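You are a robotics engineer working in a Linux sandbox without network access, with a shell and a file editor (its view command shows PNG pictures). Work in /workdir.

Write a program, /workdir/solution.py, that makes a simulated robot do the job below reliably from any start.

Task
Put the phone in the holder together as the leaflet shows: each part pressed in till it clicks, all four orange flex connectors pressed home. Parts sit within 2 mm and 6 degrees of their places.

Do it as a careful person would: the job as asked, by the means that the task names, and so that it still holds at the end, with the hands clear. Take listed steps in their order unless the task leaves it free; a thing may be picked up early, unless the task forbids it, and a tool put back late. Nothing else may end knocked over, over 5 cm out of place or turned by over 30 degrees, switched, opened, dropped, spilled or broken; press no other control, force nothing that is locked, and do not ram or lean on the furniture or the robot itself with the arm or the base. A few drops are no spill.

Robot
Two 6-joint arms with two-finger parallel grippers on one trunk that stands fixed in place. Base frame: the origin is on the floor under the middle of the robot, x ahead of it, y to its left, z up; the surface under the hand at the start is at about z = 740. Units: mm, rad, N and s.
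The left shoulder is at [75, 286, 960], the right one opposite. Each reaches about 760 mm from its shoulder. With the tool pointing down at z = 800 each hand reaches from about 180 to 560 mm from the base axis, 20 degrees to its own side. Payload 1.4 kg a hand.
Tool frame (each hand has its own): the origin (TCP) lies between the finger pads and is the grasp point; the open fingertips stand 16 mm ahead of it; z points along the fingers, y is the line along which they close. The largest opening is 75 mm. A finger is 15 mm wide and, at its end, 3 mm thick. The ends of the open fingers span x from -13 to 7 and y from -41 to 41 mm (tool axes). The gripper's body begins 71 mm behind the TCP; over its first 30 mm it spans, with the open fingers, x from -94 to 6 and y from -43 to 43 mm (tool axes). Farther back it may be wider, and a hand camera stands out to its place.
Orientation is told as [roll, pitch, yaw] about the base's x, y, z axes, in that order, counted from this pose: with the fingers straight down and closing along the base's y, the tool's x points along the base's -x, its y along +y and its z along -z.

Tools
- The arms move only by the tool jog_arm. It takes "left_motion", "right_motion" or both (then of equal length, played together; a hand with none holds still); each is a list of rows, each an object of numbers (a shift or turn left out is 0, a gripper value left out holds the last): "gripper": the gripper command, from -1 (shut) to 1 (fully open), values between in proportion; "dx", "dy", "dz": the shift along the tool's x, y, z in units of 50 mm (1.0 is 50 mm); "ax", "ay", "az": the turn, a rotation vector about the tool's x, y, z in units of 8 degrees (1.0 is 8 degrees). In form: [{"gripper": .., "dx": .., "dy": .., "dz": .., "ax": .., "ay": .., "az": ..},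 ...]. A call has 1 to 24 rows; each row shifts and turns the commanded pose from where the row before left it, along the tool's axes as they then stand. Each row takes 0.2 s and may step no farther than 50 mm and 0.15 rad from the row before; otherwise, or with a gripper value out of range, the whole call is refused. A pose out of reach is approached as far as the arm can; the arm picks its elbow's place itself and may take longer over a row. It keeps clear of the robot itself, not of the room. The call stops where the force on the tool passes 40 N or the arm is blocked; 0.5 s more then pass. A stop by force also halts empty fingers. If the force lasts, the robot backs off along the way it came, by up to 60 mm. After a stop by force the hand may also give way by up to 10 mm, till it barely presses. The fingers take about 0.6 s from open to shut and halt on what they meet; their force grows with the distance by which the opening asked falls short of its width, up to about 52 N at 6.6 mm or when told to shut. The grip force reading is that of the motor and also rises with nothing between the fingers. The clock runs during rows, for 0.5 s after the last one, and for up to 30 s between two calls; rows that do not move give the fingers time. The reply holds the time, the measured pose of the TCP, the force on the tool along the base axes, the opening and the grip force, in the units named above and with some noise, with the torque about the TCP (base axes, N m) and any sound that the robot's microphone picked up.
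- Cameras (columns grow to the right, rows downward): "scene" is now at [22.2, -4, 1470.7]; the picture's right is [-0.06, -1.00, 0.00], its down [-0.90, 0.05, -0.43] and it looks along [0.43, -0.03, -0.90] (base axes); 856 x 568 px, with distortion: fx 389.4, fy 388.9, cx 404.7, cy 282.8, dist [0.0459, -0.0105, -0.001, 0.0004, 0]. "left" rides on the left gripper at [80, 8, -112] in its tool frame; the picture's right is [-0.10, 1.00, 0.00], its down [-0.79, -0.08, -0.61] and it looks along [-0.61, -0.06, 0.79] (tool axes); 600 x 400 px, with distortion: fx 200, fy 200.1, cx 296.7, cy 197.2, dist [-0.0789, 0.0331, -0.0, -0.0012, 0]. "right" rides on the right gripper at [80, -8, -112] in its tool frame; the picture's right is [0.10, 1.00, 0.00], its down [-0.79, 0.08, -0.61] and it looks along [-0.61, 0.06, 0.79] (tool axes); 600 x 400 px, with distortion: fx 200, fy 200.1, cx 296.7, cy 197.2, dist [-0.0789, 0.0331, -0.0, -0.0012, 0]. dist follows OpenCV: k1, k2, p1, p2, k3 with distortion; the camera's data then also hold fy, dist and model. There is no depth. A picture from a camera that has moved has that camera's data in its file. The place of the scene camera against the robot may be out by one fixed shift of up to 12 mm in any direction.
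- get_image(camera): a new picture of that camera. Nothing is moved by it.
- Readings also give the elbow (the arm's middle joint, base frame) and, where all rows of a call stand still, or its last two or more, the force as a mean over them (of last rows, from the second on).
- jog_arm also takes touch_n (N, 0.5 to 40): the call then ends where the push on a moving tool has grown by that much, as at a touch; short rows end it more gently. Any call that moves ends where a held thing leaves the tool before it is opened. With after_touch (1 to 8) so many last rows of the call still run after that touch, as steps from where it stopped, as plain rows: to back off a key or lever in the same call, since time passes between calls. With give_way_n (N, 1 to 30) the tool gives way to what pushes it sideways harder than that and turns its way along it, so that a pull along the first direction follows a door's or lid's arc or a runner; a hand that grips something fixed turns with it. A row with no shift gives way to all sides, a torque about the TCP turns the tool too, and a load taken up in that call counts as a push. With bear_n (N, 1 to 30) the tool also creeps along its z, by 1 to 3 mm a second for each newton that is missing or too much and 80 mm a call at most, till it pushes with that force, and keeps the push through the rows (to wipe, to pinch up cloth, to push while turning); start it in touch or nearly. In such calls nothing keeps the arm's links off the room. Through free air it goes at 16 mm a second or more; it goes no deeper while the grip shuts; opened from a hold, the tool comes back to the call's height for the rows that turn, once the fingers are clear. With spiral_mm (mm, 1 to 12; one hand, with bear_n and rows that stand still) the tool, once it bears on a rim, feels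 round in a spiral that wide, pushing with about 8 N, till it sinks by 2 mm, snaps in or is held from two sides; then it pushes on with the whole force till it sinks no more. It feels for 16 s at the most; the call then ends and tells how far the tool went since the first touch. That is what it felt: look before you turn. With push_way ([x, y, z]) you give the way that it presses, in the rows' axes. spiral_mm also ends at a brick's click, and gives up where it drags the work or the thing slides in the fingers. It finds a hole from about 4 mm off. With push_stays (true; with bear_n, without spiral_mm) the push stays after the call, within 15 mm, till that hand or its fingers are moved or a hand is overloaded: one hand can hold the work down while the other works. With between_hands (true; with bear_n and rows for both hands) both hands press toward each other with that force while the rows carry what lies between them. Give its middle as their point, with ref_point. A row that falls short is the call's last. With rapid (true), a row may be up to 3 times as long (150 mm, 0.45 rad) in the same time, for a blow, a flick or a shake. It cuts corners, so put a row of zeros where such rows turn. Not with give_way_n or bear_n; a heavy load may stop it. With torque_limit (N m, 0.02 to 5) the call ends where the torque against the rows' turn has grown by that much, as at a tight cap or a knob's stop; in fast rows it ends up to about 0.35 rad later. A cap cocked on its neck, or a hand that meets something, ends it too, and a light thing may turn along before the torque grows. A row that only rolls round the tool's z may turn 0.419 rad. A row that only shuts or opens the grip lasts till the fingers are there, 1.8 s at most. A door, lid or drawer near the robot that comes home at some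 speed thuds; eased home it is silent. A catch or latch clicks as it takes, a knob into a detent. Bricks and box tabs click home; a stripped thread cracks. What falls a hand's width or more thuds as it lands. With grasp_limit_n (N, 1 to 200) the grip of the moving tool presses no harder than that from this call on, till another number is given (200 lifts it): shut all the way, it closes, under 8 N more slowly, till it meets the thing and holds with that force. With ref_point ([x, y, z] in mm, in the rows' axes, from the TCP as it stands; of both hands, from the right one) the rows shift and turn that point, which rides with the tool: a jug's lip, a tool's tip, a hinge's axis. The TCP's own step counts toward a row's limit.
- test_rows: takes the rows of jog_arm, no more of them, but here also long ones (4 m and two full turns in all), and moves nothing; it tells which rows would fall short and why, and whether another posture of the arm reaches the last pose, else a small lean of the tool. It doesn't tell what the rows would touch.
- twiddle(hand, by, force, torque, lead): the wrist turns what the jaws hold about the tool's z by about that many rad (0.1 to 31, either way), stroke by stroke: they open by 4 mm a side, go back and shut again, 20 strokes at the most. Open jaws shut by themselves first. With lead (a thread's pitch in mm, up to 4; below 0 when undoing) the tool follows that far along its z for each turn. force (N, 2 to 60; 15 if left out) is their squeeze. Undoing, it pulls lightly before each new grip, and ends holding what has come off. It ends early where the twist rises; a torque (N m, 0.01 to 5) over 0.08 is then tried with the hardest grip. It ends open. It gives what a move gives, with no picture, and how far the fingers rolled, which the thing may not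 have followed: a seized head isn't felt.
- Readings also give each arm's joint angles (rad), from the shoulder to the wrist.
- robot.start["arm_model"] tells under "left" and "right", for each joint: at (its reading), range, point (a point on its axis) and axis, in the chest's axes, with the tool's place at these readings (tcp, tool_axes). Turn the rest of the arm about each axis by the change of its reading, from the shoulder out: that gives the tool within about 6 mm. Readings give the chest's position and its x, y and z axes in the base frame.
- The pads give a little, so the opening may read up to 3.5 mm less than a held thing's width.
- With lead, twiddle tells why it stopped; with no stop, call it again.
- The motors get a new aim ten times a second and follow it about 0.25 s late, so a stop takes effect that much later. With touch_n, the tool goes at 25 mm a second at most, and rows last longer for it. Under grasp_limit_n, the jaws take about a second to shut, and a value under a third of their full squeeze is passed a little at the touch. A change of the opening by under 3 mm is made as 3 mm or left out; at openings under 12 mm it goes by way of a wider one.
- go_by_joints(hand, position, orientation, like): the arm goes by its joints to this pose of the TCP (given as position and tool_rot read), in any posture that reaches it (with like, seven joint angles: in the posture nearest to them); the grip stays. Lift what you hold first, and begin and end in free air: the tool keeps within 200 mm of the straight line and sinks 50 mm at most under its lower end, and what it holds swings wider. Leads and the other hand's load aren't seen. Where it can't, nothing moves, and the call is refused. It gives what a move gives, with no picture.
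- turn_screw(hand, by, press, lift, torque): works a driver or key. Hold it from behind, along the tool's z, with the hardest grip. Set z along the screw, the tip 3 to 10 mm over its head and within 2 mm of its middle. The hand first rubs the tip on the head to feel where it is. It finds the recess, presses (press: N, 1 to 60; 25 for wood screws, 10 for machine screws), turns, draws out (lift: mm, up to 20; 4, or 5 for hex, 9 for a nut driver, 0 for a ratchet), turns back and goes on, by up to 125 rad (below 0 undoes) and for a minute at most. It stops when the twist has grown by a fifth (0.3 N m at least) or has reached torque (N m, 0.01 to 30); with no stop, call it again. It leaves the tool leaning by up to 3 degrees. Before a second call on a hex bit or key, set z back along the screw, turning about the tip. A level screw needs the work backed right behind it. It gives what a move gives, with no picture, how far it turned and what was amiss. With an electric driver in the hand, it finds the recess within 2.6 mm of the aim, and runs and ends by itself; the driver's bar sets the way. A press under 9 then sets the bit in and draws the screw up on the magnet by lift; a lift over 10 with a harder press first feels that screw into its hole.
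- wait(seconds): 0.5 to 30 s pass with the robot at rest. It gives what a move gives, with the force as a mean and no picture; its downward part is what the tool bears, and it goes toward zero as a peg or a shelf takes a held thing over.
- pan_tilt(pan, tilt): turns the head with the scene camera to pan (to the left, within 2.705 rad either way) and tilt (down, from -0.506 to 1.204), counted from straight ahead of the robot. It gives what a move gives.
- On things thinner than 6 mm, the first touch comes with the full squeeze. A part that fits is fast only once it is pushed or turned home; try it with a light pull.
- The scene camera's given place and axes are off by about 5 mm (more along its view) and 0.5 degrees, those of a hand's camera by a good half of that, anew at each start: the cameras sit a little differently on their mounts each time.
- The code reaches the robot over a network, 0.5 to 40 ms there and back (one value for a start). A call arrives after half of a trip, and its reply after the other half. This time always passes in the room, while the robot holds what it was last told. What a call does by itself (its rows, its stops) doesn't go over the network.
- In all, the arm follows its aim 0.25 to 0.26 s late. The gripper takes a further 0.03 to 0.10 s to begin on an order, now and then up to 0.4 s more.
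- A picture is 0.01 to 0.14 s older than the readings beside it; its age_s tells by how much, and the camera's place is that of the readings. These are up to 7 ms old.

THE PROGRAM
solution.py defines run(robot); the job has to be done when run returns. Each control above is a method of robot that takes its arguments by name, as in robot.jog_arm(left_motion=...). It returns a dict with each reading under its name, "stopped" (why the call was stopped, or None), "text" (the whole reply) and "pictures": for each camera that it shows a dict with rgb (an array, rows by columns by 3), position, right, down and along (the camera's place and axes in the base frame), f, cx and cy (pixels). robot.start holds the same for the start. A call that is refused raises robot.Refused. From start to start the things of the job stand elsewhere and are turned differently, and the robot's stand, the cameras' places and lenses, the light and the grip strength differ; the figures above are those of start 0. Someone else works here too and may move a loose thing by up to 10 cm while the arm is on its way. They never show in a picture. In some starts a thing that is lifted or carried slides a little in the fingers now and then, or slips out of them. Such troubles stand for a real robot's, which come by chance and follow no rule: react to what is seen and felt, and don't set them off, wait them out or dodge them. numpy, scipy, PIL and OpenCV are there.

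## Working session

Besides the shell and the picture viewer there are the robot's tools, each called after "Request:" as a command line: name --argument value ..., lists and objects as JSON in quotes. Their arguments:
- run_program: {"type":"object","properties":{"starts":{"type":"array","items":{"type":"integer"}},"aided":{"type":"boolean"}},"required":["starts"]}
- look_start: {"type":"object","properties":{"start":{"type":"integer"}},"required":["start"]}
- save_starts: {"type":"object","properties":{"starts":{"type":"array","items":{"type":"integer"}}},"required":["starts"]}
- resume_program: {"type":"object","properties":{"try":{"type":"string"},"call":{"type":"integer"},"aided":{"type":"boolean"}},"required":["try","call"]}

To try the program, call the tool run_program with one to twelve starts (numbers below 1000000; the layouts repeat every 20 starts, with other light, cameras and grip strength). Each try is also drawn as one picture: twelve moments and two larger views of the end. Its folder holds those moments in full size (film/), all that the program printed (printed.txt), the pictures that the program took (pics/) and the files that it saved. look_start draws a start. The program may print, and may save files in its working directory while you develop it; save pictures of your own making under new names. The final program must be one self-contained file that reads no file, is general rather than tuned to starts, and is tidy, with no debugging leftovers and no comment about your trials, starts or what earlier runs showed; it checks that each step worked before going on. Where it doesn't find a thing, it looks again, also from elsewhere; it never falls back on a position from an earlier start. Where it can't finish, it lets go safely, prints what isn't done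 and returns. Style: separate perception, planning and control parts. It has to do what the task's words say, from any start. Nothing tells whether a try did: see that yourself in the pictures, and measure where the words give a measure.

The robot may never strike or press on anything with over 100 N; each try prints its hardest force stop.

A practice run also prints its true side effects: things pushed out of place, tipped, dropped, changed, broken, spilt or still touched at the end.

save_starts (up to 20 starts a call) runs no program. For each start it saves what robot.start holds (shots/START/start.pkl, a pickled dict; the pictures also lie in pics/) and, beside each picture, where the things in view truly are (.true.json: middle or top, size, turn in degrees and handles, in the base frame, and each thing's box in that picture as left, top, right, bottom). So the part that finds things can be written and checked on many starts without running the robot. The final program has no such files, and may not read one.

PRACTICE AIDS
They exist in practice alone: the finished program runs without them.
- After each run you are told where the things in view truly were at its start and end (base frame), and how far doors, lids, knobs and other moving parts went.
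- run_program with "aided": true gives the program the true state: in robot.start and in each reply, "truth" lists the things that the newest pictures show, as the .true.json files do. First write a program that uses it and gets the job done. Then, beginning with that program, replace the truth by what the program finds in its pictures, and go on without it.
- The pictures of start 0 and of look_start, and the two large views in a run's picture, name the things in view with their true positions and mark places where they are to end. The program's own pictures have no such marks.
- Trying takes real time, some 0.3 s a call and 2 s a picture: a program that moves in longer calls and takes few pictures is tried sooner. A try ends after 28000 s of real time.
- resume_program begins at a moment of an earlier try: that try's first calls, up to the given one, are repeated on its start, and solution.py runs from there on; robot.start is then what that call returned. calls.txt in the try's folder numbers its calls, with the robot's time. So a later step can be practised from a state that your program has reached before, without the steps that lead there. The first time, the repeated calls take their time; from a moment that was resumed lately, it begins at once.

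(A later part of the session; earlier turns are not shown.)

View /tmp/a.png

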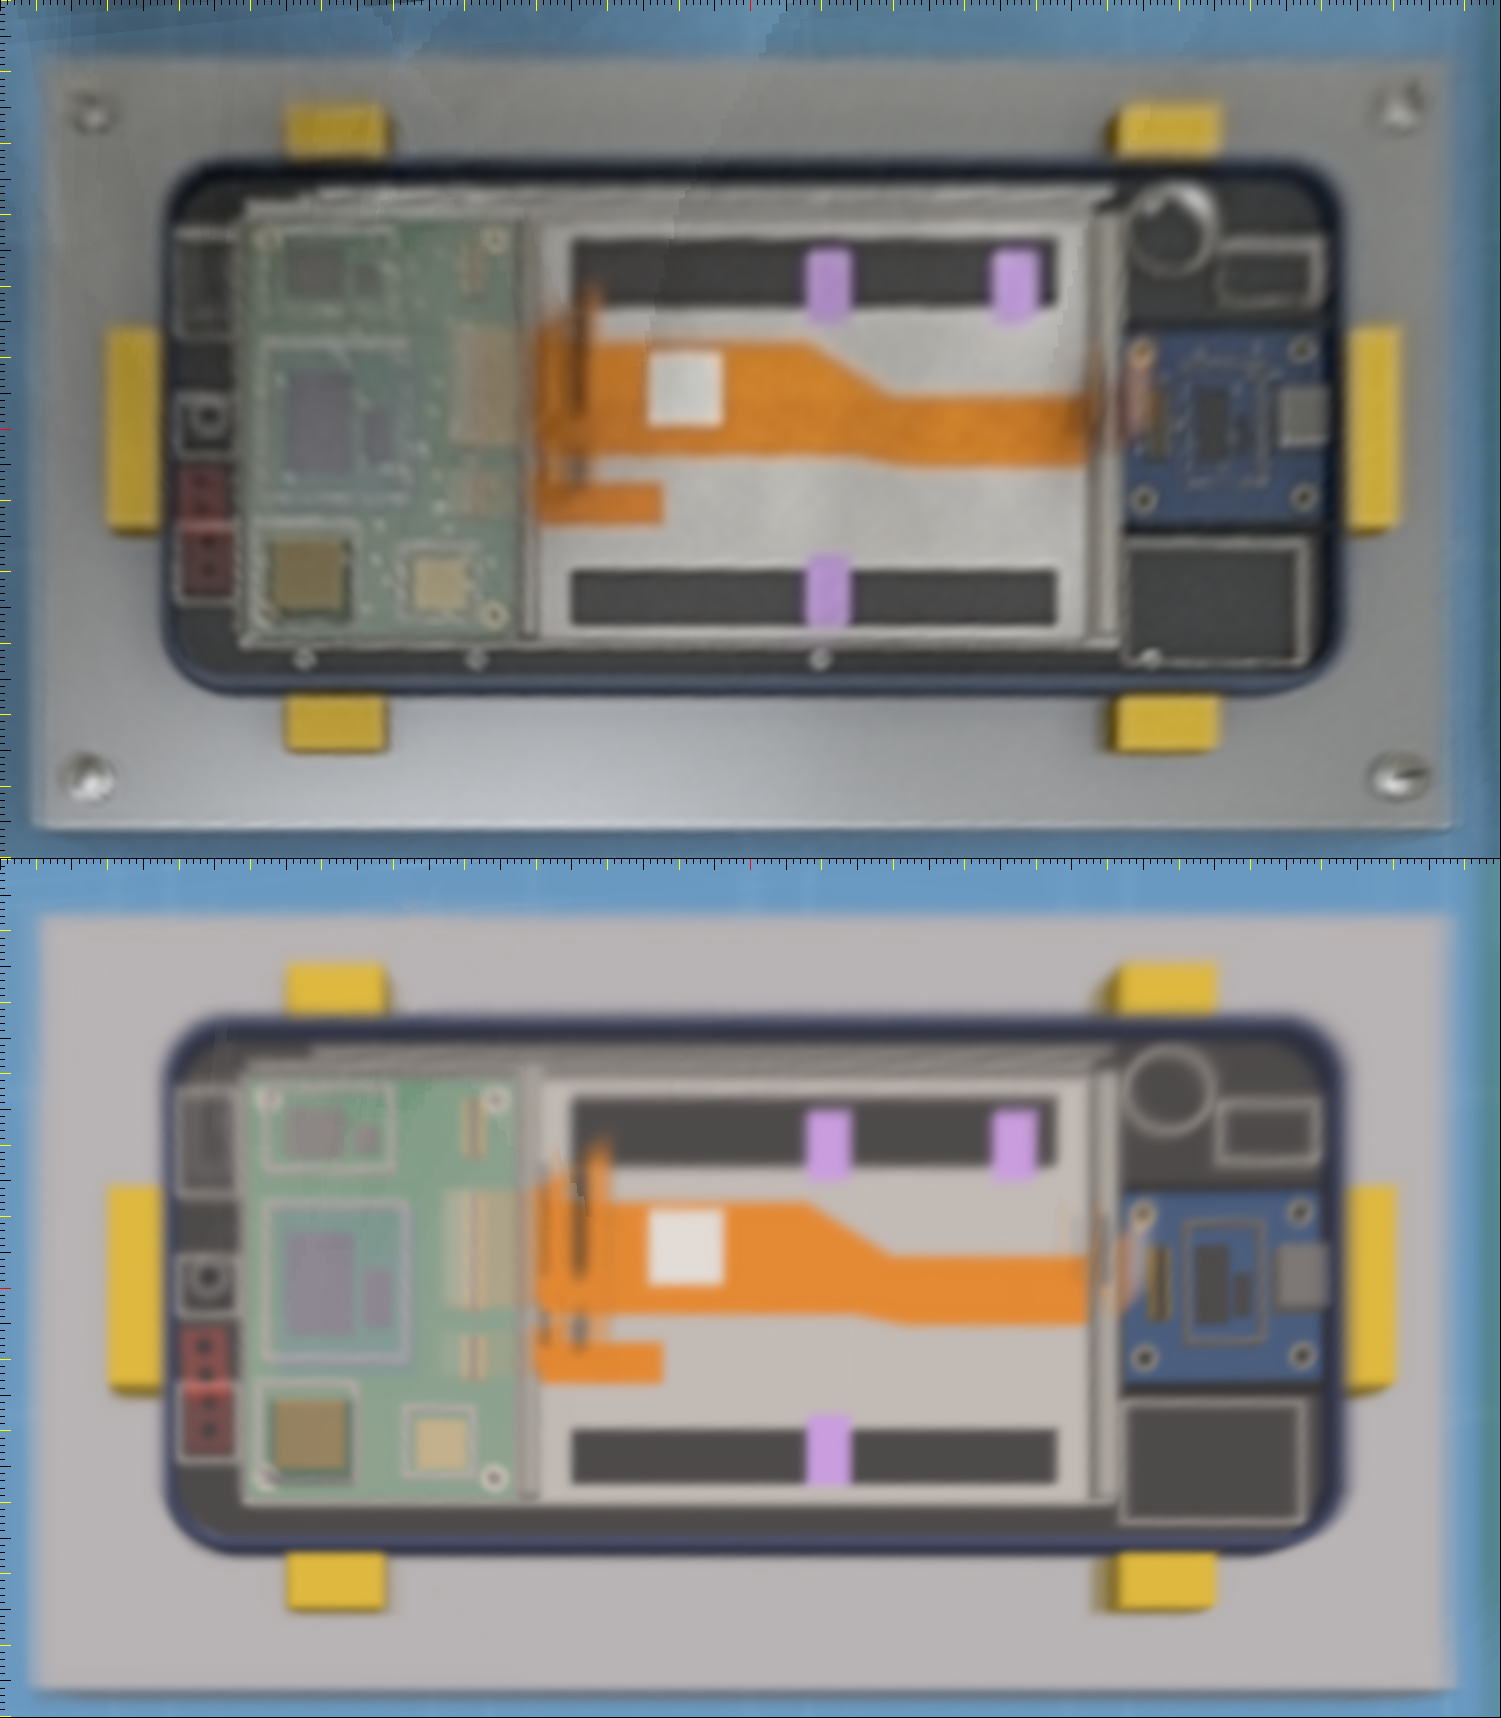

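```bash
cd /workdir && wc -l src/*.py dev/xbase.py dev/e12.py dev/lib.py && cat src/a_head.py src/a_model.py src/a_place.py
```

```text
    9 src/a_head.py
  128 src/a_model.py
   28 src/a_place.py
  266 src/b_render.py
  127 src/c_align.py
  258 src/d_arm.py
  139 src/e_world.py
  215 src/g_plan.py
  208 src/h_job.py
   41 dev/xbase.py
  128 dev/e12.py
   44 dev/lib.py
 1591 total
import functools
import itertools
import math
from collections import namedtuple

import cv2
import numpy as np
from scipy.spatial.transform import Rotation

# ---------------------------------------------------------------------------
# What the things look like (mm).  The workplace frame has its origin on the
# table under the middle of the phone; x points away from the robot, y left.
# ---------------------------------------------------------------------------

SIDE_SHADE = 0.5
PIXEL_TRUST = 0.3
TONE_MIX = np.float32(120 * (np.eye(3) - 0.5 / 3))
PALETTE = dict(
    sheet=(85, 135, 180), line=(103, 153, 196), mat=(85, 175, 145), plate=(170, 164, 165),
    yellow=(215, 170, 45), navy=(58, 62, 88), dark=(58, 55, 55), floor=(182, 173, 167),
    steel=(160, 152, 145), lilac=(190, 140, 215), pale=(170, 160, 180),
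    grey=(92, 87, 90), orange=(222, 118, 35), white=(220, 212, 205), black=(36, 34, 34),
    finger=(42, 44, 44), pad=(66, 70, 68), red=(225, 75, 68), blue=(52, 100, 180), ring=(165, 158, 152),
    lens=(24, 22, 26), tin=(215, 205, 198), copper=(215, 130, 75), brass=(185, 150, 55),
    ivory=(225, 212, 185), olive=(120, 95, 38), gold=(190, 145, 55), pcb=(35, 105, 62),
    coal=(66, 62, 64), ash=(104, 98, 100), tape=(170, 115, 40), body=(175, 165, 160),
    spot=(110, 85, 60), print=(135, 130, 127), faint=(85, 81, 80), label=(175, 170, 165),
    tan=(205, 170, 125))


def block(colour, x, y, length, width, z0, z1, radius=0, wall=0):
    """A slab given by its middle and its size."""
    return colour, x - length / 2, x + length / 2, y - width / 2, y + width / 2, z0, z1, radius, wall


def disc(colour, x, y, diameter, z0, z1):
    return block(colour, x, y, diameter, diameter, z0, z1, diameter)


def corners(x, y):
    return [(x, y), (-x, y), (-x, -y), (x, -y)]


def shield(colour, length, width):
    return [block(colour, 0, 0, length, width, 0, 2)] + [
        block("spot", x, y, 1, 1, 2, 2) for x, y in corners(length / 2 - 2, width / 2 - 2)]


def board(colour, length, width, x, y):
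    return [block(colour, 0, 0, length, width, 0, BOARD)] + [
        disc(shade, *corner, size, BOARD, BOARD)
        for corner in corners(x, y) for shade, size in (("ivory", 3.6), ("lens", 1.8))]


def plate(length, width, radius):
    """Corners of a plate whose two corners on the +y side (radius < 0: -y side) are round."""
    size, angles = abs(radius), np.linspace(0, math.pi / 2, 5)
    arc = np.c_[length / 2 - size + size * np.cos(angles), width / 2 - size + size * np.sin(angles)]
    rim = np.r_[arc, arc[::-1] * (-1, 1), [(-length / 2, -width / 2), (length / 2, -width / 2)]]
    return rim * np.sign(radius)


def fence(x, y, length, width):
    return block("steel", x, y, length + 1.9, width + 1.9, BOARD, BOARD + 1.2, 0, 0.5)


def socket(x, y, length):
    return [block("gold", x, y, length, 2.8, BOARD, BOARD + 1.1),
            block("lens", x, y, length, 0.9, BOARD + 1.1, BOARD + 1.1)]


MAT, POST, FLOOR, BOARD = 3.0, 10.0, 16.8, 1.2
SHAPES = {
    "light sensor": [block("red", 0, 0, 9, 6, 0, 3), disc("lens", 2, 0, 2.2, 3, 3),
                     disc("lens", -2, 0, 2.2, 3, 3)],
    "selfie camera": [block("dark", 0, 0, 6, 6, 0, 2.6), disc("ring", 0, 0, 5.3, 2.6, 3.3),
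                      disc("lens", 0, 0, 3, 3.3, 3.3)],
    "earpiece": [block("body", 0, 0, 13, 6, 0, 3.1), block("grey", 0, 0, 9.2, 3.1, 3.1, 3.1)],
    "logic board": board("pcb", 58, 37, 26.4, 15.9) + [
        fence(21.7, 7.05, 10, 16), fence(0.5, 6, 20, 18), fence(-20.3, 9.9, 12, 12),
        fence(-21.7, -8.45, 8, 8),
        block("gold", -20.3, 9.9, 9.6, 9.6, BOARD, BOARD), block("gold", -21.7, -8.45, 6.7, 6.7, BOARD, BOARD),
        block("dark", 21.5, 9.25, 6.7, 7.8, BOARD, 1.8), block("dark", 20.6, 2.1, 3.5, 3.3, BOARD, 1.8),
        block("dark", 0.5, 8.5, 13.7, 8.8, BOARD, 1.8), block("dark", -1.4, 0.45, 7.6, 3.5, BOARD, 1.8),
        *socket(22, -13.05, 7.6), *socket(4.6, -13.05, 15.6), *socket(-10.1, -13.05, 5.6)],
    "tin shield": shield("tin", 10, 16),
    "copper shield": shield("copper", 20, 18),
    "wide-angle camera": [block("blue", 0, 0, 8, 8, 0, 3.3), disc("dark", 0, 0, 6.4, 3.3, 4.1),
                          disc("lens", 0, 0, 4.4, 4.1, 4.1)],
    "main camera": [block("body", 0, 0, 12, 12, 0, 3.6), disc("dark", 0, 0, 9.4, 3.6, 4.3),
                    disc("lens", 0, 0, 6, 4.3, 4.3)],
    "port board": board("blue", 26, 27, 10, 11) + [
        fence(0, 0.15, 15, 9), block("dark", 0, 1.5, 10.6, 4.5, BOARD, 1.6),
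        block("dark", -1.5, -2.7, 5.7, 2, BOARD, 1.6), *socket(0, 9.1, 9.7),
        block("body", 0, -10.05, 8.2, 6.6, BOARD, 3.6)],
    "brass shield": shield("brass", 15, 9),
    "vibration motor": [disc("ring", 0, 0, 10, 0, 3), disc("grey", 0, 0, 7.2, 3, 3)],
    "earphone jack": [block("ivory", 0, 0, 6, 12, 0, 4)] + [
        block("olive", 0, y, 4.6, 1.1, 4, 4) for y in (-3.4, 0, 3.4)],
    "loudspeaker": [block("dark", 0, 0, 15, 23, 0, 3.6), block("ring", 0, 0, 10.2, 14.6, 3.6, 3.6),
                    block("grey", 0, 0, 5.8, 10, 3.6, 3.6)],
    "pouch battery": [block("dark", 0, 0, 58, 76, 0, 5), block("yellow", 0, 36, 55, 4, 5, 5),
                      block("print", 20, 16.75, 5, 31.5, 5, 5), block("faint", 10, 7.75, 3.5, 49.5, 5, 5),
                      block("print", -1.25, 9.25, 6.5, 46.5, 5, 5), block("faint", -18, 14.25, 15, 36.5, 5, 5),
                      block("label", -18.5, -22.75, 12, 22.5, 5, 5)],
    "speaker cover": [("coal", plate(74, 34, -10), 0, 1), block("ash", 8.5, 3.9, 30, 18.6, 1, 1),
                      block("tape", 31.8, 1.75, 3, 21.1, 1, 1), block("tape", -8.85, -13.3, 30.3, 3, 1, 1)],
    "camera cover": [("coal", plate(74, 52, 10).clip((x0, y0), (x1, y1)), 0, 1) for x0, x1, y0, y1 in (
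        (-13, 37, -26, 26), (-37, -27, -26, 26), (-27, -13, 12, 26), (-27, -13, -26, -18.5))] + [
        block("ash", 9.3, -4.05, 30.2, 35.5, 1, 1), block("tape", 32.65, -2, 3.3, 38, 1, 1),
        block("tape", -6.5, 21.8, 31, 3, 1, 1)]}

# The leaflet's order.  For each part: what it sits on, its seat there (x, y, z), and in how
# many turns about its upright axis it looks and fits the same.
STEPS = [
    ("light sensor", None, (-19, 75.75, FLOOR), 2), ("selfie camera", None, (0, 75.75, FLOOR), 4),
    ("earpiece", None, (20.1, 75.75, FLOOR), 2), ("logic board", None, (0, 51.4, FLOOR), 1),
    ("tin shield", "logic board", (21.7, 7.05, BOARD), 2), ("copper shield", "logic board", (0.5, 6, BOARD), 2),
    ("wide-angle camera", "logic board", (-21.7, -8.45, BOARD), 4),
    ("main camera", "logic board", (-20.3, 9.9, BOARD), 4), ("port board", None, (0, -65.9, FLOOR), 1),
    ("brass shield", "port board", (0, 0.15, BOARD), 2), ("vibration motor", None, (27.35, -58.3, FLOOR), 12),
    ("earphone jack", None, (21.57, -72.25, FLOOR), 2), ("loudspeaker", None, (-24.5, -64.6, FLOOR), 2),
    ("pouch battery", None, (0, -8.5, FLOOR), 1), ("speaker cover", None, (0, -65, 21), 1),
    ("camera cover", None, (0, 56.7, 21), 1)]

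# Flex connectors: what they hang on, their hinge there (x, y, z, turn), width and open angle.
CONNECTORS = [("display connector", None, (4.4, 30.7, 19.5, 0), 16, 2.09),
              ("fingerprint connector", None, (-10.1, 30.7, 19.5, 0), 6, 2.09),
              ("port connector", None, (-0.2, -48.8, 20.2, math.pi), 10, 2.09),
              ("battery connector", "pouch battery", (21.5, 38.5, 3, 0), 8, 1.66)]
FLAP_LENGTH, PLUG_AT = 11.3, 7.5

# A finger from its tip up, in tool axes: x and z of its near and far edge, then how far its
# inner face and the outer side of its near and far edge stand off the opening.
FINGER = np.array([(6, 16.1, -4.5, 16, 0.1, 2.6, 2.6), (5.8, -9.6, -18.9, 1.8, 0.3, 7.7, 6),
                   (5.7, -27.4, -37.7, -20, 1.5, 15, 11), (5.3, -48.5, -60, -40, 2.8, 24.2, 16)])
SHUT_OVERLAP = 2.25
HOLDER = [('plate', -55.1, 55.1, -101.25, 101.25, 3, 13.47), ('yellow', 37.71, 44.74, 51.28, 64.75, 13.47, 18),
 ('yellow', -44.74, -37.71, 51.28, 64.75, 13.47, 18), ('yellow', 37.71, 44.74, -64.75, -51.28, 13.47, 18),
 ('yellow', -44.74, -37.71, -64.75, -51.28, 13.47, 18), ('yellow', -13.78, 13.78, 82.85, 89.89, 13.47, 18),
 ('yellow', -13.78, 13.78, -89.89, -82.85, 13.47, 18), ('navy', -37, 37, -82.15, 82.15, 13.47, 19.51, 9.45, 1.51),
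 ('dark', -36.2, 36.2, -81.45, 81.45, 16.79, 16.79, 9.05), ('floor', -30.17, 30.17, -50.28, 70.39, 16.79, 16.79),
 ('pale', -12.27, 11.97, 46.25, 66.16, 16.79, 16.79), ('grey', -27.45, -15.38, 55.3, 67.37, 16.79, 16.79),
 ('dark', 17.29, 27.25, -43.34, 24.94, 16.79, 16.79), ('dark', -27.45, -19.41, -43.34, 24.94, 16.79, 16.79),
 ('lilac', 15.28, 25.24, -14.28, -8.35, 16.79, 16.79), ('lilac', 15.28, 25.24, -40.52, -34.49, 16.79, 16.79),
 ('lilac', -27.45, -17.4, -14.28, -8.35, 16.79, 16.79),
 ('orange', [[12.47, 30.17], [-3.72, 30.17], [-3.72, -19.61], [4.93, -19.61], [12.47, -8.25]], 16.79, 16.79),
 ('orange', [[4.93, -15.08], [-3.72, -15.08], [-5.13, -22.12], [-5.13, -47.76], [4.93, -47.76]], 16.79, 16.79),
 ('orange', -13.27, -7.24, 11.97, 30.17, 16.79, 16.79), ('white', 0.9, 11.16, 3.82, 13.88, 16.79, 16.79),
 ('steel', 29.76, 30.57, -47.26, 70.39, 16.79, 19.1), ('steel', -30.87, -30.06, -47.26, 70.39, 16.79, 19.1),
 ('steel', -30.17, 30.17, 70.59, 71.29, 16.79, 18.9), ('steel', -30.17, 30.17, 29.76, 32.18, 16.79, 19.41),
 ('steel', -30.17, 30.17, -50.58, -47.46, 16.79, 19.1), ('steel', 32.58, 33.58, -50.78, 60.83, 16.79, 17.09),
 ('steel', 12.57, 27.65, 71.39, 80.14, 16.79, 18, 0, 0.45), ('steel', -4.32, 4.32, 71.39, 80.14, 16.79, 18, 0, 0.45),
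 ('steel', -24.74, -13.27, 71.39, 80.14, 16.79, 18, 0, 0.45),
 ('steel', 21.22, 33.48, -64.55, -52.08, 16.79, 18.1, 6.13, 0.5),
 ('steel', 17.19, 25.94, -79.33, -65.16, 16.79, 18.1, 0, 0.5),
 ('steel', -33.08, -15.89, -77.32, -51.88, 16.79, 18.1, 0, 0.45), ('black', 13.47, 14.48, -80.44, -52.59, 16.79, 17.7),
 ('black', -14.48, -13.47, -80.44, -52.59, 16.79, 17.7)]
MATS = [('mat', -144.39, 94.72, 125.18, 323.77, 0, 3), ('mat', -144.39, 94.72, -323.77, -125.18, 0, 3)]
POSTS = [(-114.8, 274.9, 5, 6.3, 4.2), (-114.8, 215.3, -6.5, 9.2, 4.4), (-114.7, 155.1, 8, 4.3, 4.3), (-61.9, 157.9, 7, 14.1, 12.8), (-62.04, 225.03, -7.5, 7.1, 11.3), (-62.04, 289.79, 9.7, 8.4, 8.4), (-12.2, 224.6, -5, 5.7, 5.7), (45.3, 173, -5, 40.6, 26), (47.26, 275.51, -1, 52, 36), (-112.11, -165.91, 11, 18, 19), (-111.91, -229.66, -7.5, 10.6, 5.9), (-112.11, -288.58, 0, 7, 7), (-55.1, -166.81, -6.5, 10.3, 16.2), (-55, -239.61, 8.1, 4.9, 8.1), (42.23, -184.01, 3, 40, 53), (42.23, -288.58, -4, 52, 24)]
GRID = ([block("line", -10.2 + 50 * k, 0, 0.8, 690, 0, 0) for k in range(-3, 4)]
        + [block("line", 0, -10.4 + 50 * k, 330, 0.8, 0, 0) for k in range(-6, 8)])
WORKPLACE = (-160, 115, -335, 335)
LEVER = np.array([1, 1, 1, 150, 150, 150])
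TABLE = 740.0
```

```bash
cd /workdir && cat src/b_render.py src/c_align.py
```

```text
# ---------------------------------------------------------------------------
# Geometry
# ---------------------------------------------------------------------------

def rotation(vector):
    """Rotation matrix of a rotation vector."""
    return cv2.Rodrigues(np.asarray(vector, float))[0]


def rotation_vector(matrix):
    return Rotation.from_matrix(matrix).as_rotvec()


def pose(position=(0, 0, 0), axes=np.eye(3)):
    """4 x 4 transform from a position and a matrix whose columns are the axes."""
    result = np.eye(4)
    result[:3, :3], result[:3, 3] = axes, position
    return result


def flat_pose(x, y, z, yaw=0.0):
    return pose((x, y, z), rotation((0, 0, yaw)))


def inverse(transform):
    return pose(-transform[:3, :3].T @ transform[:3, 3], transform[:3, :3].T)


def apply(transform, points):
    return np.asarray(points, float) @ transform[:3, :3].T + transform[:3, 3]


def nudged(transform, twist):
    """The pose shifted by twist[:3] and turned by twist[3:] about its origin (outer axes)."""
    return pose(transform[:3, 3] + twist[:3], rotation(twist[3:]) @ transform[:3, :3])


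def twist_between(start, end):
    """The twist that nudges the pose start into the pose end."""
    return np.r_[end[:3, 3] - start[:3, 3], rotation_vector(end[:3, :3] @ start[:3, :3].T)]


def yaw_of(transform):
    return math.atan2(transform[1, 0] - transform[0, 1], transform[0, 0] + transform[1, 1])


def tilt_of(transform):
    return math.acos(min(1.0, transform[2, 2]))


def wrapped(angle, period=2 * math.pi):
    return (angle + period / 2) % period - period / 2


def unit(vector):
    return np.asarray(vector, float) / (np.linalg.norm(vector) + 1e-12)


def outline(x0, x1, y0, y1, radius=0.0):
    """Counter-clockwise corners of a rectangle, rounded by radius."""
    if not radius:
        return np.array([(x1, y1), (x0, y1), (x0, y0), (x1, y0)], float)
    radius = min(max(radius, 0.01), (x1 - x0) / 2, (y1 - y0) / 2)
    angles = (np.arange(4) + 0.5) * math.pi / 8
    centres = outline(x0 + radius, x1 - radius, y0 + radius, y1 - radius)
    return np.concatenate([
        centre + radius * np.c_[np.cos(angles + k * math.pi / 2), np.sin(angles + k * math.pi / 2)]
        for k, centre in enumerate(centres)])


# ---------------------------------------------------------------------------
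# Perception: drawing the models as a camera would see them
# ---------------------------------------------------------------------------

class Mesh:
    """Coloured quadrilaterals, built from slabs.

    A slab is (colour, x0, x1, y0, y1, z0, z1[, corner radius[, wall]]), or
    (colour, corners, z0, z1) for any convex outline.  A wall makes it a fence.
    """

    def __init__(self, slabs):
        quads, colours = [], []
        for colour, *size in slabs:
            top = np.array(PALETTE[colour] if isinstance(colour, str) else colour, float)
            for quad, is_side in self._faces(size):
                quads.append(quad)
                colours.append(top * SIDE_SHADE if is_side else top)
        self.quads = np.array(quads, float)
        self.colours = np.array(colours)
        diagonals = self.quads[:, 2:] - self.quads[:, :2]
        self.normals = np.cross(diagonals[:, 0], diagonals[:, 1])
        self.levels = self.quads[:, :, 2].mean(1)

    @staticmethod
    def _faces(size):
        hole = None
        if len(size) == 3:
            rim, z0, z1 = np.array(size[0], float), size[1], size[2]
        else:
            x0, x1, y0, y1, z0, z1, radius, wall = (*size, 0, 0)[:8]
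            rim = outline(x0, x1, y0, y1, radius)
            if wall:
                hole = outline(x0 + wall, x1 - wall, y0 + wall, y1 - wall,
                               max(radius - wall, 0.01) if radius else 0)
        count = len(rim)
        heights = np.linspace(z0, z1, math.ceil((z1 - z0) / 1.5) + 1) if z1 > z0 else []
        for loop in [rim] if hole is None else [rim, hole[::-1]]:
            for a, b in zip(loop, np.roll(loop, -1, 0)):
                for low, high in zip(heights, heights[1:]):
                    yield [(*a, low), (*b, low), (*b, high), (*a, high)], True
        if hole is None:
            for k in range(1, count - 1, 2):
                fan = (0, k, k + 1, min(k + 2, count - 1))
                yield [(*rim[i], z1) for i in fan], False
                if z1 > z0:
                    yield [(*rim[i], z0) for i in fan[::-1]], False
        else:
            for k in range(count):
                yield [(*p, z1) for p in (rim[k - 1], rim[k], hole[k], hole[k - 1])], False


Body = namedtuple("Body", "mesh pose")


def clip_near(quad, near=15.0):
    """The piece of a polygon (camera axes) that lies in front of the camera."""
    kept = []
    for a, b in zip(quad, np.roll(quad, -1, 0)):
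        if a[2] >= near:
            kept.append(a)
        if (a[2] >= near) != (b[2] >= near):
            kept.append(a + (b - a) * (near - a[2]) / (b[2] - a[2]))
    return np.array(kept)


def draw(lens, camera, window, bodies, marked=(), overlay=(), fine=4):
    """Picture of the bodies in a window (left, top, right, bottom) of an ideal camera.

    Faces are painted from the lowest up, then the overlay (colour, points in camera
    axes).  The fourth channel tells how much of each pixel the marked bodies cover.
    """
    left, top, right, bottom = window
    canvas = np.empty(((bottom - top) * fine, (right - left) * fine, 4), np.uint8)
    cv2.rectangle(canvas, (0, 0), canvas.shape[1::-1], (*PALETTE["sheet"], 0), -1)
    quads, colours, levels = [np.zeros((0, 4, 3))], [np.zeros((0, 4))], [np.zeros(0)]
    for body, mark in [(b, 0) for b in bodies] + [(b, 255) for b in marked]:
        mesh = body.mesh
        to_body = inverse(body.pose) @ camera
        facing = np.einsum("ij,ij->i", mesh.normals, to_body[:3, 3] - mesh.quads[:, 0]) > 0
        quads.append((mesh.quads[facing] - to_body[:3, 3]) @ to_body[:3, :3])
        colours.append(np.c_[mesh.colours[facing], np.full(facing.sum(), mark)])
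        leaning = 20.0 * (body.pose[2, 2] < 0.995)
        levels.append(mesh.levels[facing] * np.sign(to_body[2, 3]) + body.pose[2, 3] + leaning)
    quads, colours, levels = map(np.concatenate, (quads, colours, levels))

    def to_canvas(points):
        pixels = (lens.project(points) - (left - 0.5, top - 0.5)) * fine - 0.5
        return np.rint(pixels * 16).astype(np.int32)

    ahead = quads[:, :, 2] >= 15.0
    whole = ahead.all(1)
    corners = to_canvas(np.where(whole[:, None, None], quads, 1.0))
    inside = ((corners.max(1) >= 0) & (corners.min(1) <= np.array(canvas.shape[1::-1]) * 16)).all(1)
    shown = np.flatnonzero(np.where(whole, inside, ahead.any(1)))
    colours = colours.tolist()
    for k in shown[np.argsort(levels[shown].round(3), kind="stable")]:
        polygon = corners[k] if whole[k] else to_canvas(clip_near(quads[k]))
        cv2.fillConvexPoly(canvas, polygon, colours[k], cv2.LINE_8, 4)
    for colour, points in overlay:
        cv2.fillConvexPoly(canvas, cv2.convexHull(to_canvas(points)), (*PALETTE[colour], 0), cv2.LINE_8, 4)
    small = cv2.resize(canvas, (right - left, bottom - top), interpolation=cv2.INTER_AREA)
    return small.astype(np.float32)


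class Lens:
    """An ideal pinhole camera; blur is the width of its edges in pixels."""

    def __init__(self, f, centre, size, blur):
        self.f, self.centre, self.size, self.blur = f, np.array(centre, float), size, blur

    def reduced(self, factor):
        size = (self.size[0] // factor, self.size[1] // factor)
        return Lens(self.f / factor, (self.centre + 0.5) / factor - 0.5, size, max(self.blur / factor, 0.3))

    def project(self, points):
        return points[..., :2] / np.maximum(points[..., 2:], 1e-3) * self.f + self.centre

    def rays(self, pixels):
        plane = (np.asarray(pixels, float) - self.centre) / self.f
        return np.concatenate([plane, np.ones_like(plane[..., :1])], -1)

    def window(self, points, margin):
        """Window round points (camera axes), or None where they are out of view."""
        if (points[:, 2] < 20).any():
            return None
        pixels = self.project(points)
        low = np.maximum(np.floor(pixels.min(0) - margin), 0)
        high = np.minimum(np.ceil(pixels.max(0) + margin), self.size)
        return tuple(int(v) for v in (*low, *high)) if (high - low > 7).all() else None


def straighten(picture, rows=None, blur=0.8):
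    """The top rows of a picture without distortion: its lens, its pixels and which are valid."""
    height, width = picture["rgb"].shape[:2]
    lens = Lens(float(picture["f"]), (picture["cx"], picture["cy"]), (width, rows or height), blur)
    ideal = np.array([[lens.f, 0, lens.centre[0]], [0, lens.f, lens.centre[1]], [0, 0, 1]])
    real = ideal.copy()
    real[1, 1] = picture.get("fy", lens.f)
    across, down = cv2.initUndistortRectifyMap(
        real, np.array(picture.get("dist", np.zeros(5)), float), None, ideal, lens.size, cv2.CV_32FC1)
    image = cv2.remap(np.float32(picture["rgb"]), across, down, cv2.INTER_CUBIC,
                      borderMode=cv2.BORDER_REPLICATE)
    return lens, image, np.float32((across > 1) & (across < width - 2) & (down > 1) & (down < height - 2))


def camera_of(picture):
    """The pose that the robot gives for a picture's camera, in its base frame."""
    u, _, v = np.linalg.svd(np.array([picture["right"], picture["down"], picture["along"]], float).T)
    return pose(picture["position"], u @ v)


def finger_faces(opening, mount):
    """The fingers as an overlay for a camera mounted at that pose in the tool frame."""
    faces, to_camera = [], inverse(mount)
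    camera_side = math.copysign(1, mount[1, 3])
    for side in (-camera_side, camera_side):
        rings = np.array([[(xn, inner, zn), (xf, inner, zf), (xf, far, zf), (xn, near, zn)]
                          for xn, zn, xf, zf, inner, near, far in FINGER])
        rings[..., 1] = side * (rings[..., 1] + opening / 2)
        rings = apply(to_camera, rings)
        faces += [("finger", rings[k:k + 2].reshape(-1, 3)) for k in range(len(rings) - 1)]
        if side * mount[1, 3] < opening / 2:
            faces += [("pad", rings[k:k + 2, :2].reshape(-1, 3)) for k in range(len(rings) - 1)]
    return faces


def smooth(image, sigma):
    return cv2.GaussianBlur(image, (0, 0), sigma, borderType=cv2.BORDER_REPLICATE)


def crop(image, window):
    return image[window[1]:window[3], window[0]:window[2]]


def tones(image):
    """Colours on a log scale with brightness played down, so that shadows count for little."""
    return cv2.transform(cv2.log(np.maximum(image, 0) + np.float32(20)), TONE_MIX)


def compare(seen, drawn, usable, span):
    """Match a drawing to a picture, letting brightness and contrast vary over span pixels.

    Returns the residual, the local contrast factor and a robust weight.
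    """
    weight = usable[..., None]
    total = smooth(usable, span)[..., None] + 1e-4
    seen = seen - smooth(seen * weight, span) / total
    drawn = drawn - smooth(drawn * weight, span) / total
    channels = np.ones((1, 3), np.float32)
    shared = smooth(cv2.transform(seen * drawn, channels) * usable, span)
    own = smooth(cv2.transform(drawn * drawn, channels) * usable, span)
    contrast = np.clip((shared + 30.0) / (own + 30.0), 0.0, 2.5)
    residual = seen - contrast[..., None] * drawn
    misfit = smooth(cv2.transform(residual * residual, channels) * usable, 0.5 * span)
    return residual, contrast, usable / (misfit + 40.0)
class View:
    """A straightened picture with its camera's pose in the workplace frame."""

    def __init__(self, lens, image, valid, camera, fingers=()):
        self.lens, self.image, self.valid, self.camera, self.fingers = lens, image, valid, camera, fingers
        self.whole = (0, 0, *lens.size)

    def reduced(self, factor):
        lens = self.lens.reduced(factor)
        rows, columns = lens.size[1] * factor, lens.size[0] * factor
        image, valid = (cv2.resize(layer[:rows, :columns], lens.size, interpolation=cv2.INTER_AREA)
                        for layer in (self.image, self.valid))
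        return View(lens, image, np.float32(valid > 0.99), self.camera, self.fingers)

    def pixels(self, points):
        return self.lens.project(apply(inverse(self.camera), points))

    def on_plane(self, pixels, plane):
        """Where the rays through pixels meet the xy plane of the pose plane."""
        rays = self.lens.rays(pixels) @ self.camera[:3, :3].T
        normal, eye = plane[:3, 2], self.camera[:3, 3]
        slope = rays @ normal
        reach = (plane[:3, 3] - eye) @ normal / np.where(np.abs(slope) < 0.05, -0.05, slope)
        return eye + rays * np.clip(reach, 20.0, 1500.0)[..., None]

    def window(self, points, margin):
        return self.lens.window(apply(inverse(self.camera), points), margin)

    def clear_of_fingers(self, margin):
        """Mask of the valid pixels that lie at least margin pixels off the fingers."""
        clear = np.ones(self.valid.shape, np.uint8)
        for _, points in self.fingers:
            cv2.fillConvexPoly(clear, cv2.convexHull(np.int32(self.lens.project(points) * 16)), 0, cv2.LINE_8, 4)
        return self.valid * cv2.erode(clear, np.ones((2 * margin + 1,) * 2, np.uint8))

    def over(self, x0, x1, y0, y1):
        """Mask of the pixels that look at this rectangle of the table."""
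        width, height = self.lens.size
        spots = self.on_plane(np.dstack(np.meshgrid(np.arange(width), np.arange(height))), pose())
        x, y, z = np.moveaxis(spots, -1, 0)
        return np.float32((x > x0) & (x < x1) & (y > y0) & (y < y1) & (np.abs(z) < 1))

    def seen(self, window, soften=0.0):
        return tones(smooth(crop(self.image, window), soften) if soften else crop(self.image, window))

    def drawn(self, window, bodies, marked=(), soften=0.0):
        """What a window should show, and the marked bodies' share of each of its pixels."""
        drawing = draw(self.lens, self.camera, window, bodies, marked, self.fingers)
        drawing = smooth(drawing, math.hypot(self.lens.blur, soften))
        return tones(drawing[..., :3]), drawing[..., 3] / 255


def camera_pull(view, bodies, usable, soften, span, cell):
    """Normal equations for the twist of the camera that makes the drawing match the picture."""
    drawn = view.drawn(view.whole, bodies, soften=soften)[0]
    residual, contrast, weight = compare(view.seen(view.whole, soften), drawn, usable, span)
    across = cv2.Scharr(drawn, -1, 1, 0, scale=1 / 32)
    down = cv2.Scharr(drawn, -1, 0, 1, scale=1 / 32)
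    channels = np.ones((1, 3), np.float32)
    rows, columns = usable.shape[0] // cell, usable.shape[1] // cell

    def pooled(a, b, factor):
        product = (cv2.transform(a * b, channels) * factor)[:rows * cell, :columns * cell]
        return cv2.resize(product, (columns, rows), interpolation=cv2.INTER_AREA).ravel()

    once = weight * contrast * (cell * cell * PIXEL_TRUST)
    twice = once * contrast
    uu, uv, vv = pooled(across, across, twice), pooled(across, down, twice), pooled(down, down, twice)
    ru, rv = pooled(across, residual, once), pooled(down, residual, once)
    cells = np.flatnonzero(uu + vv > 1e-4)
    pixels = np.c_[cells % columns, cells // columns] * cell + (cell - 1) / 2
    arms = view.on_plane(pixels, pose((0, 0, POST))) - view.camera[:3, 3]
    axes = view.camera[:3, :3]
    local = arms @ axes
    flows = []
    for k in (0, 1):
        shift = (axes[:, k] - np.outer(local[:, k] / local[:, 2], axes[:, 2])) * view.lens.f / local[:, 2:]
        flows.append(np.c_[shift, np.cross(arms, shift)])
    ju, jv = flows
    mixed = (ju.T * uv[cells]) @ jv
    matrix = (ju.T * uu[cells]) @ ju + mixed + mixed.T + (jv.T * vv[cells]) @ jv
    return matrix, ju.T @ ru[cells] + jv.T @ rv[cells]


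def track(view, bodies, doubt, factors):
    """Move the view's camera till the bodies are drawn where the picture shows them.

    doubt is the covariance of the camera's pose beforehand, factors the reductions of the
    picture to work through.  Returns the information matrix that the picture gives.
    """
    start, stiffness = view.camera, np.linalg.inv(doubt)
    for factor in factors:
        small = view.reduced(factor)
        usable = small.clear_of_fingers(2 if factor == 1 else 1) * small.over(*WORKPLACE)
        for _ in range(4 if factor == 1 else 6):
            matrix, force = camera_pull(small, bodies, usable, 0.9 * (factor > 1), 4, max(4 // factor, 1))
            step = np.linalg.solve(matrix + stiffness, force - stiffness @ twist_between(start, small.camera))
            view.camera = small.camera = nudged(small.camera, step)
            if np.linalg.norm(step * LEVER) < 0.12 * factor ** 1.5:
                break
    return matrix


def fit(residuals, start, steps, spread, rounds=5, centre=None):
    """Gauss-Newton fit of a few numbers to pictures.

    residuals(values) lists, for each picture, (seen, drawn, usable, span).  The values are
    expected within spread of centre.  Returns the values and their covariance.
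    """
    values, steps = np.array(start, float), np.asarray(steps, float)
    centre = values.copy() if centre is None else centre
    stiffness = np.diag(np.asarray(spread, float) ** -2.0)
    for _ in range(rounds):
        matrix, force = stiffness.copy(), stiffness @ (centre - values)
        shifted = [[residuals(values + sign * step) for sign in (1, -1)] for step in np.diag(steps)]
        for k, (seen, drawn, usable, span) in enumerate(residuals(values)):
            residual, contrast, weight = compare(seen, drawn, usable, span)
            root = np.sqrt(weight * PIXEL_TRUST)[..., None]
            slopes = np.array([((plus[k][1] - minus[k][1]) * (root * contrast[..., None])).ravel()
                               for plus, minus in shifted]) / (2 * steps[:, None])
            matrix += slopes @ slopes.T
            force += slopes @ (residual * root).ravel()
        change = np.linalg.solve(matrix, force)
        values += change / max(1.0, np.abs(change / steps).max() / 5)
        if np.abs(change / steps).max() < 0.1:
            break
    return values, np.linalg.inv(matrix)
```

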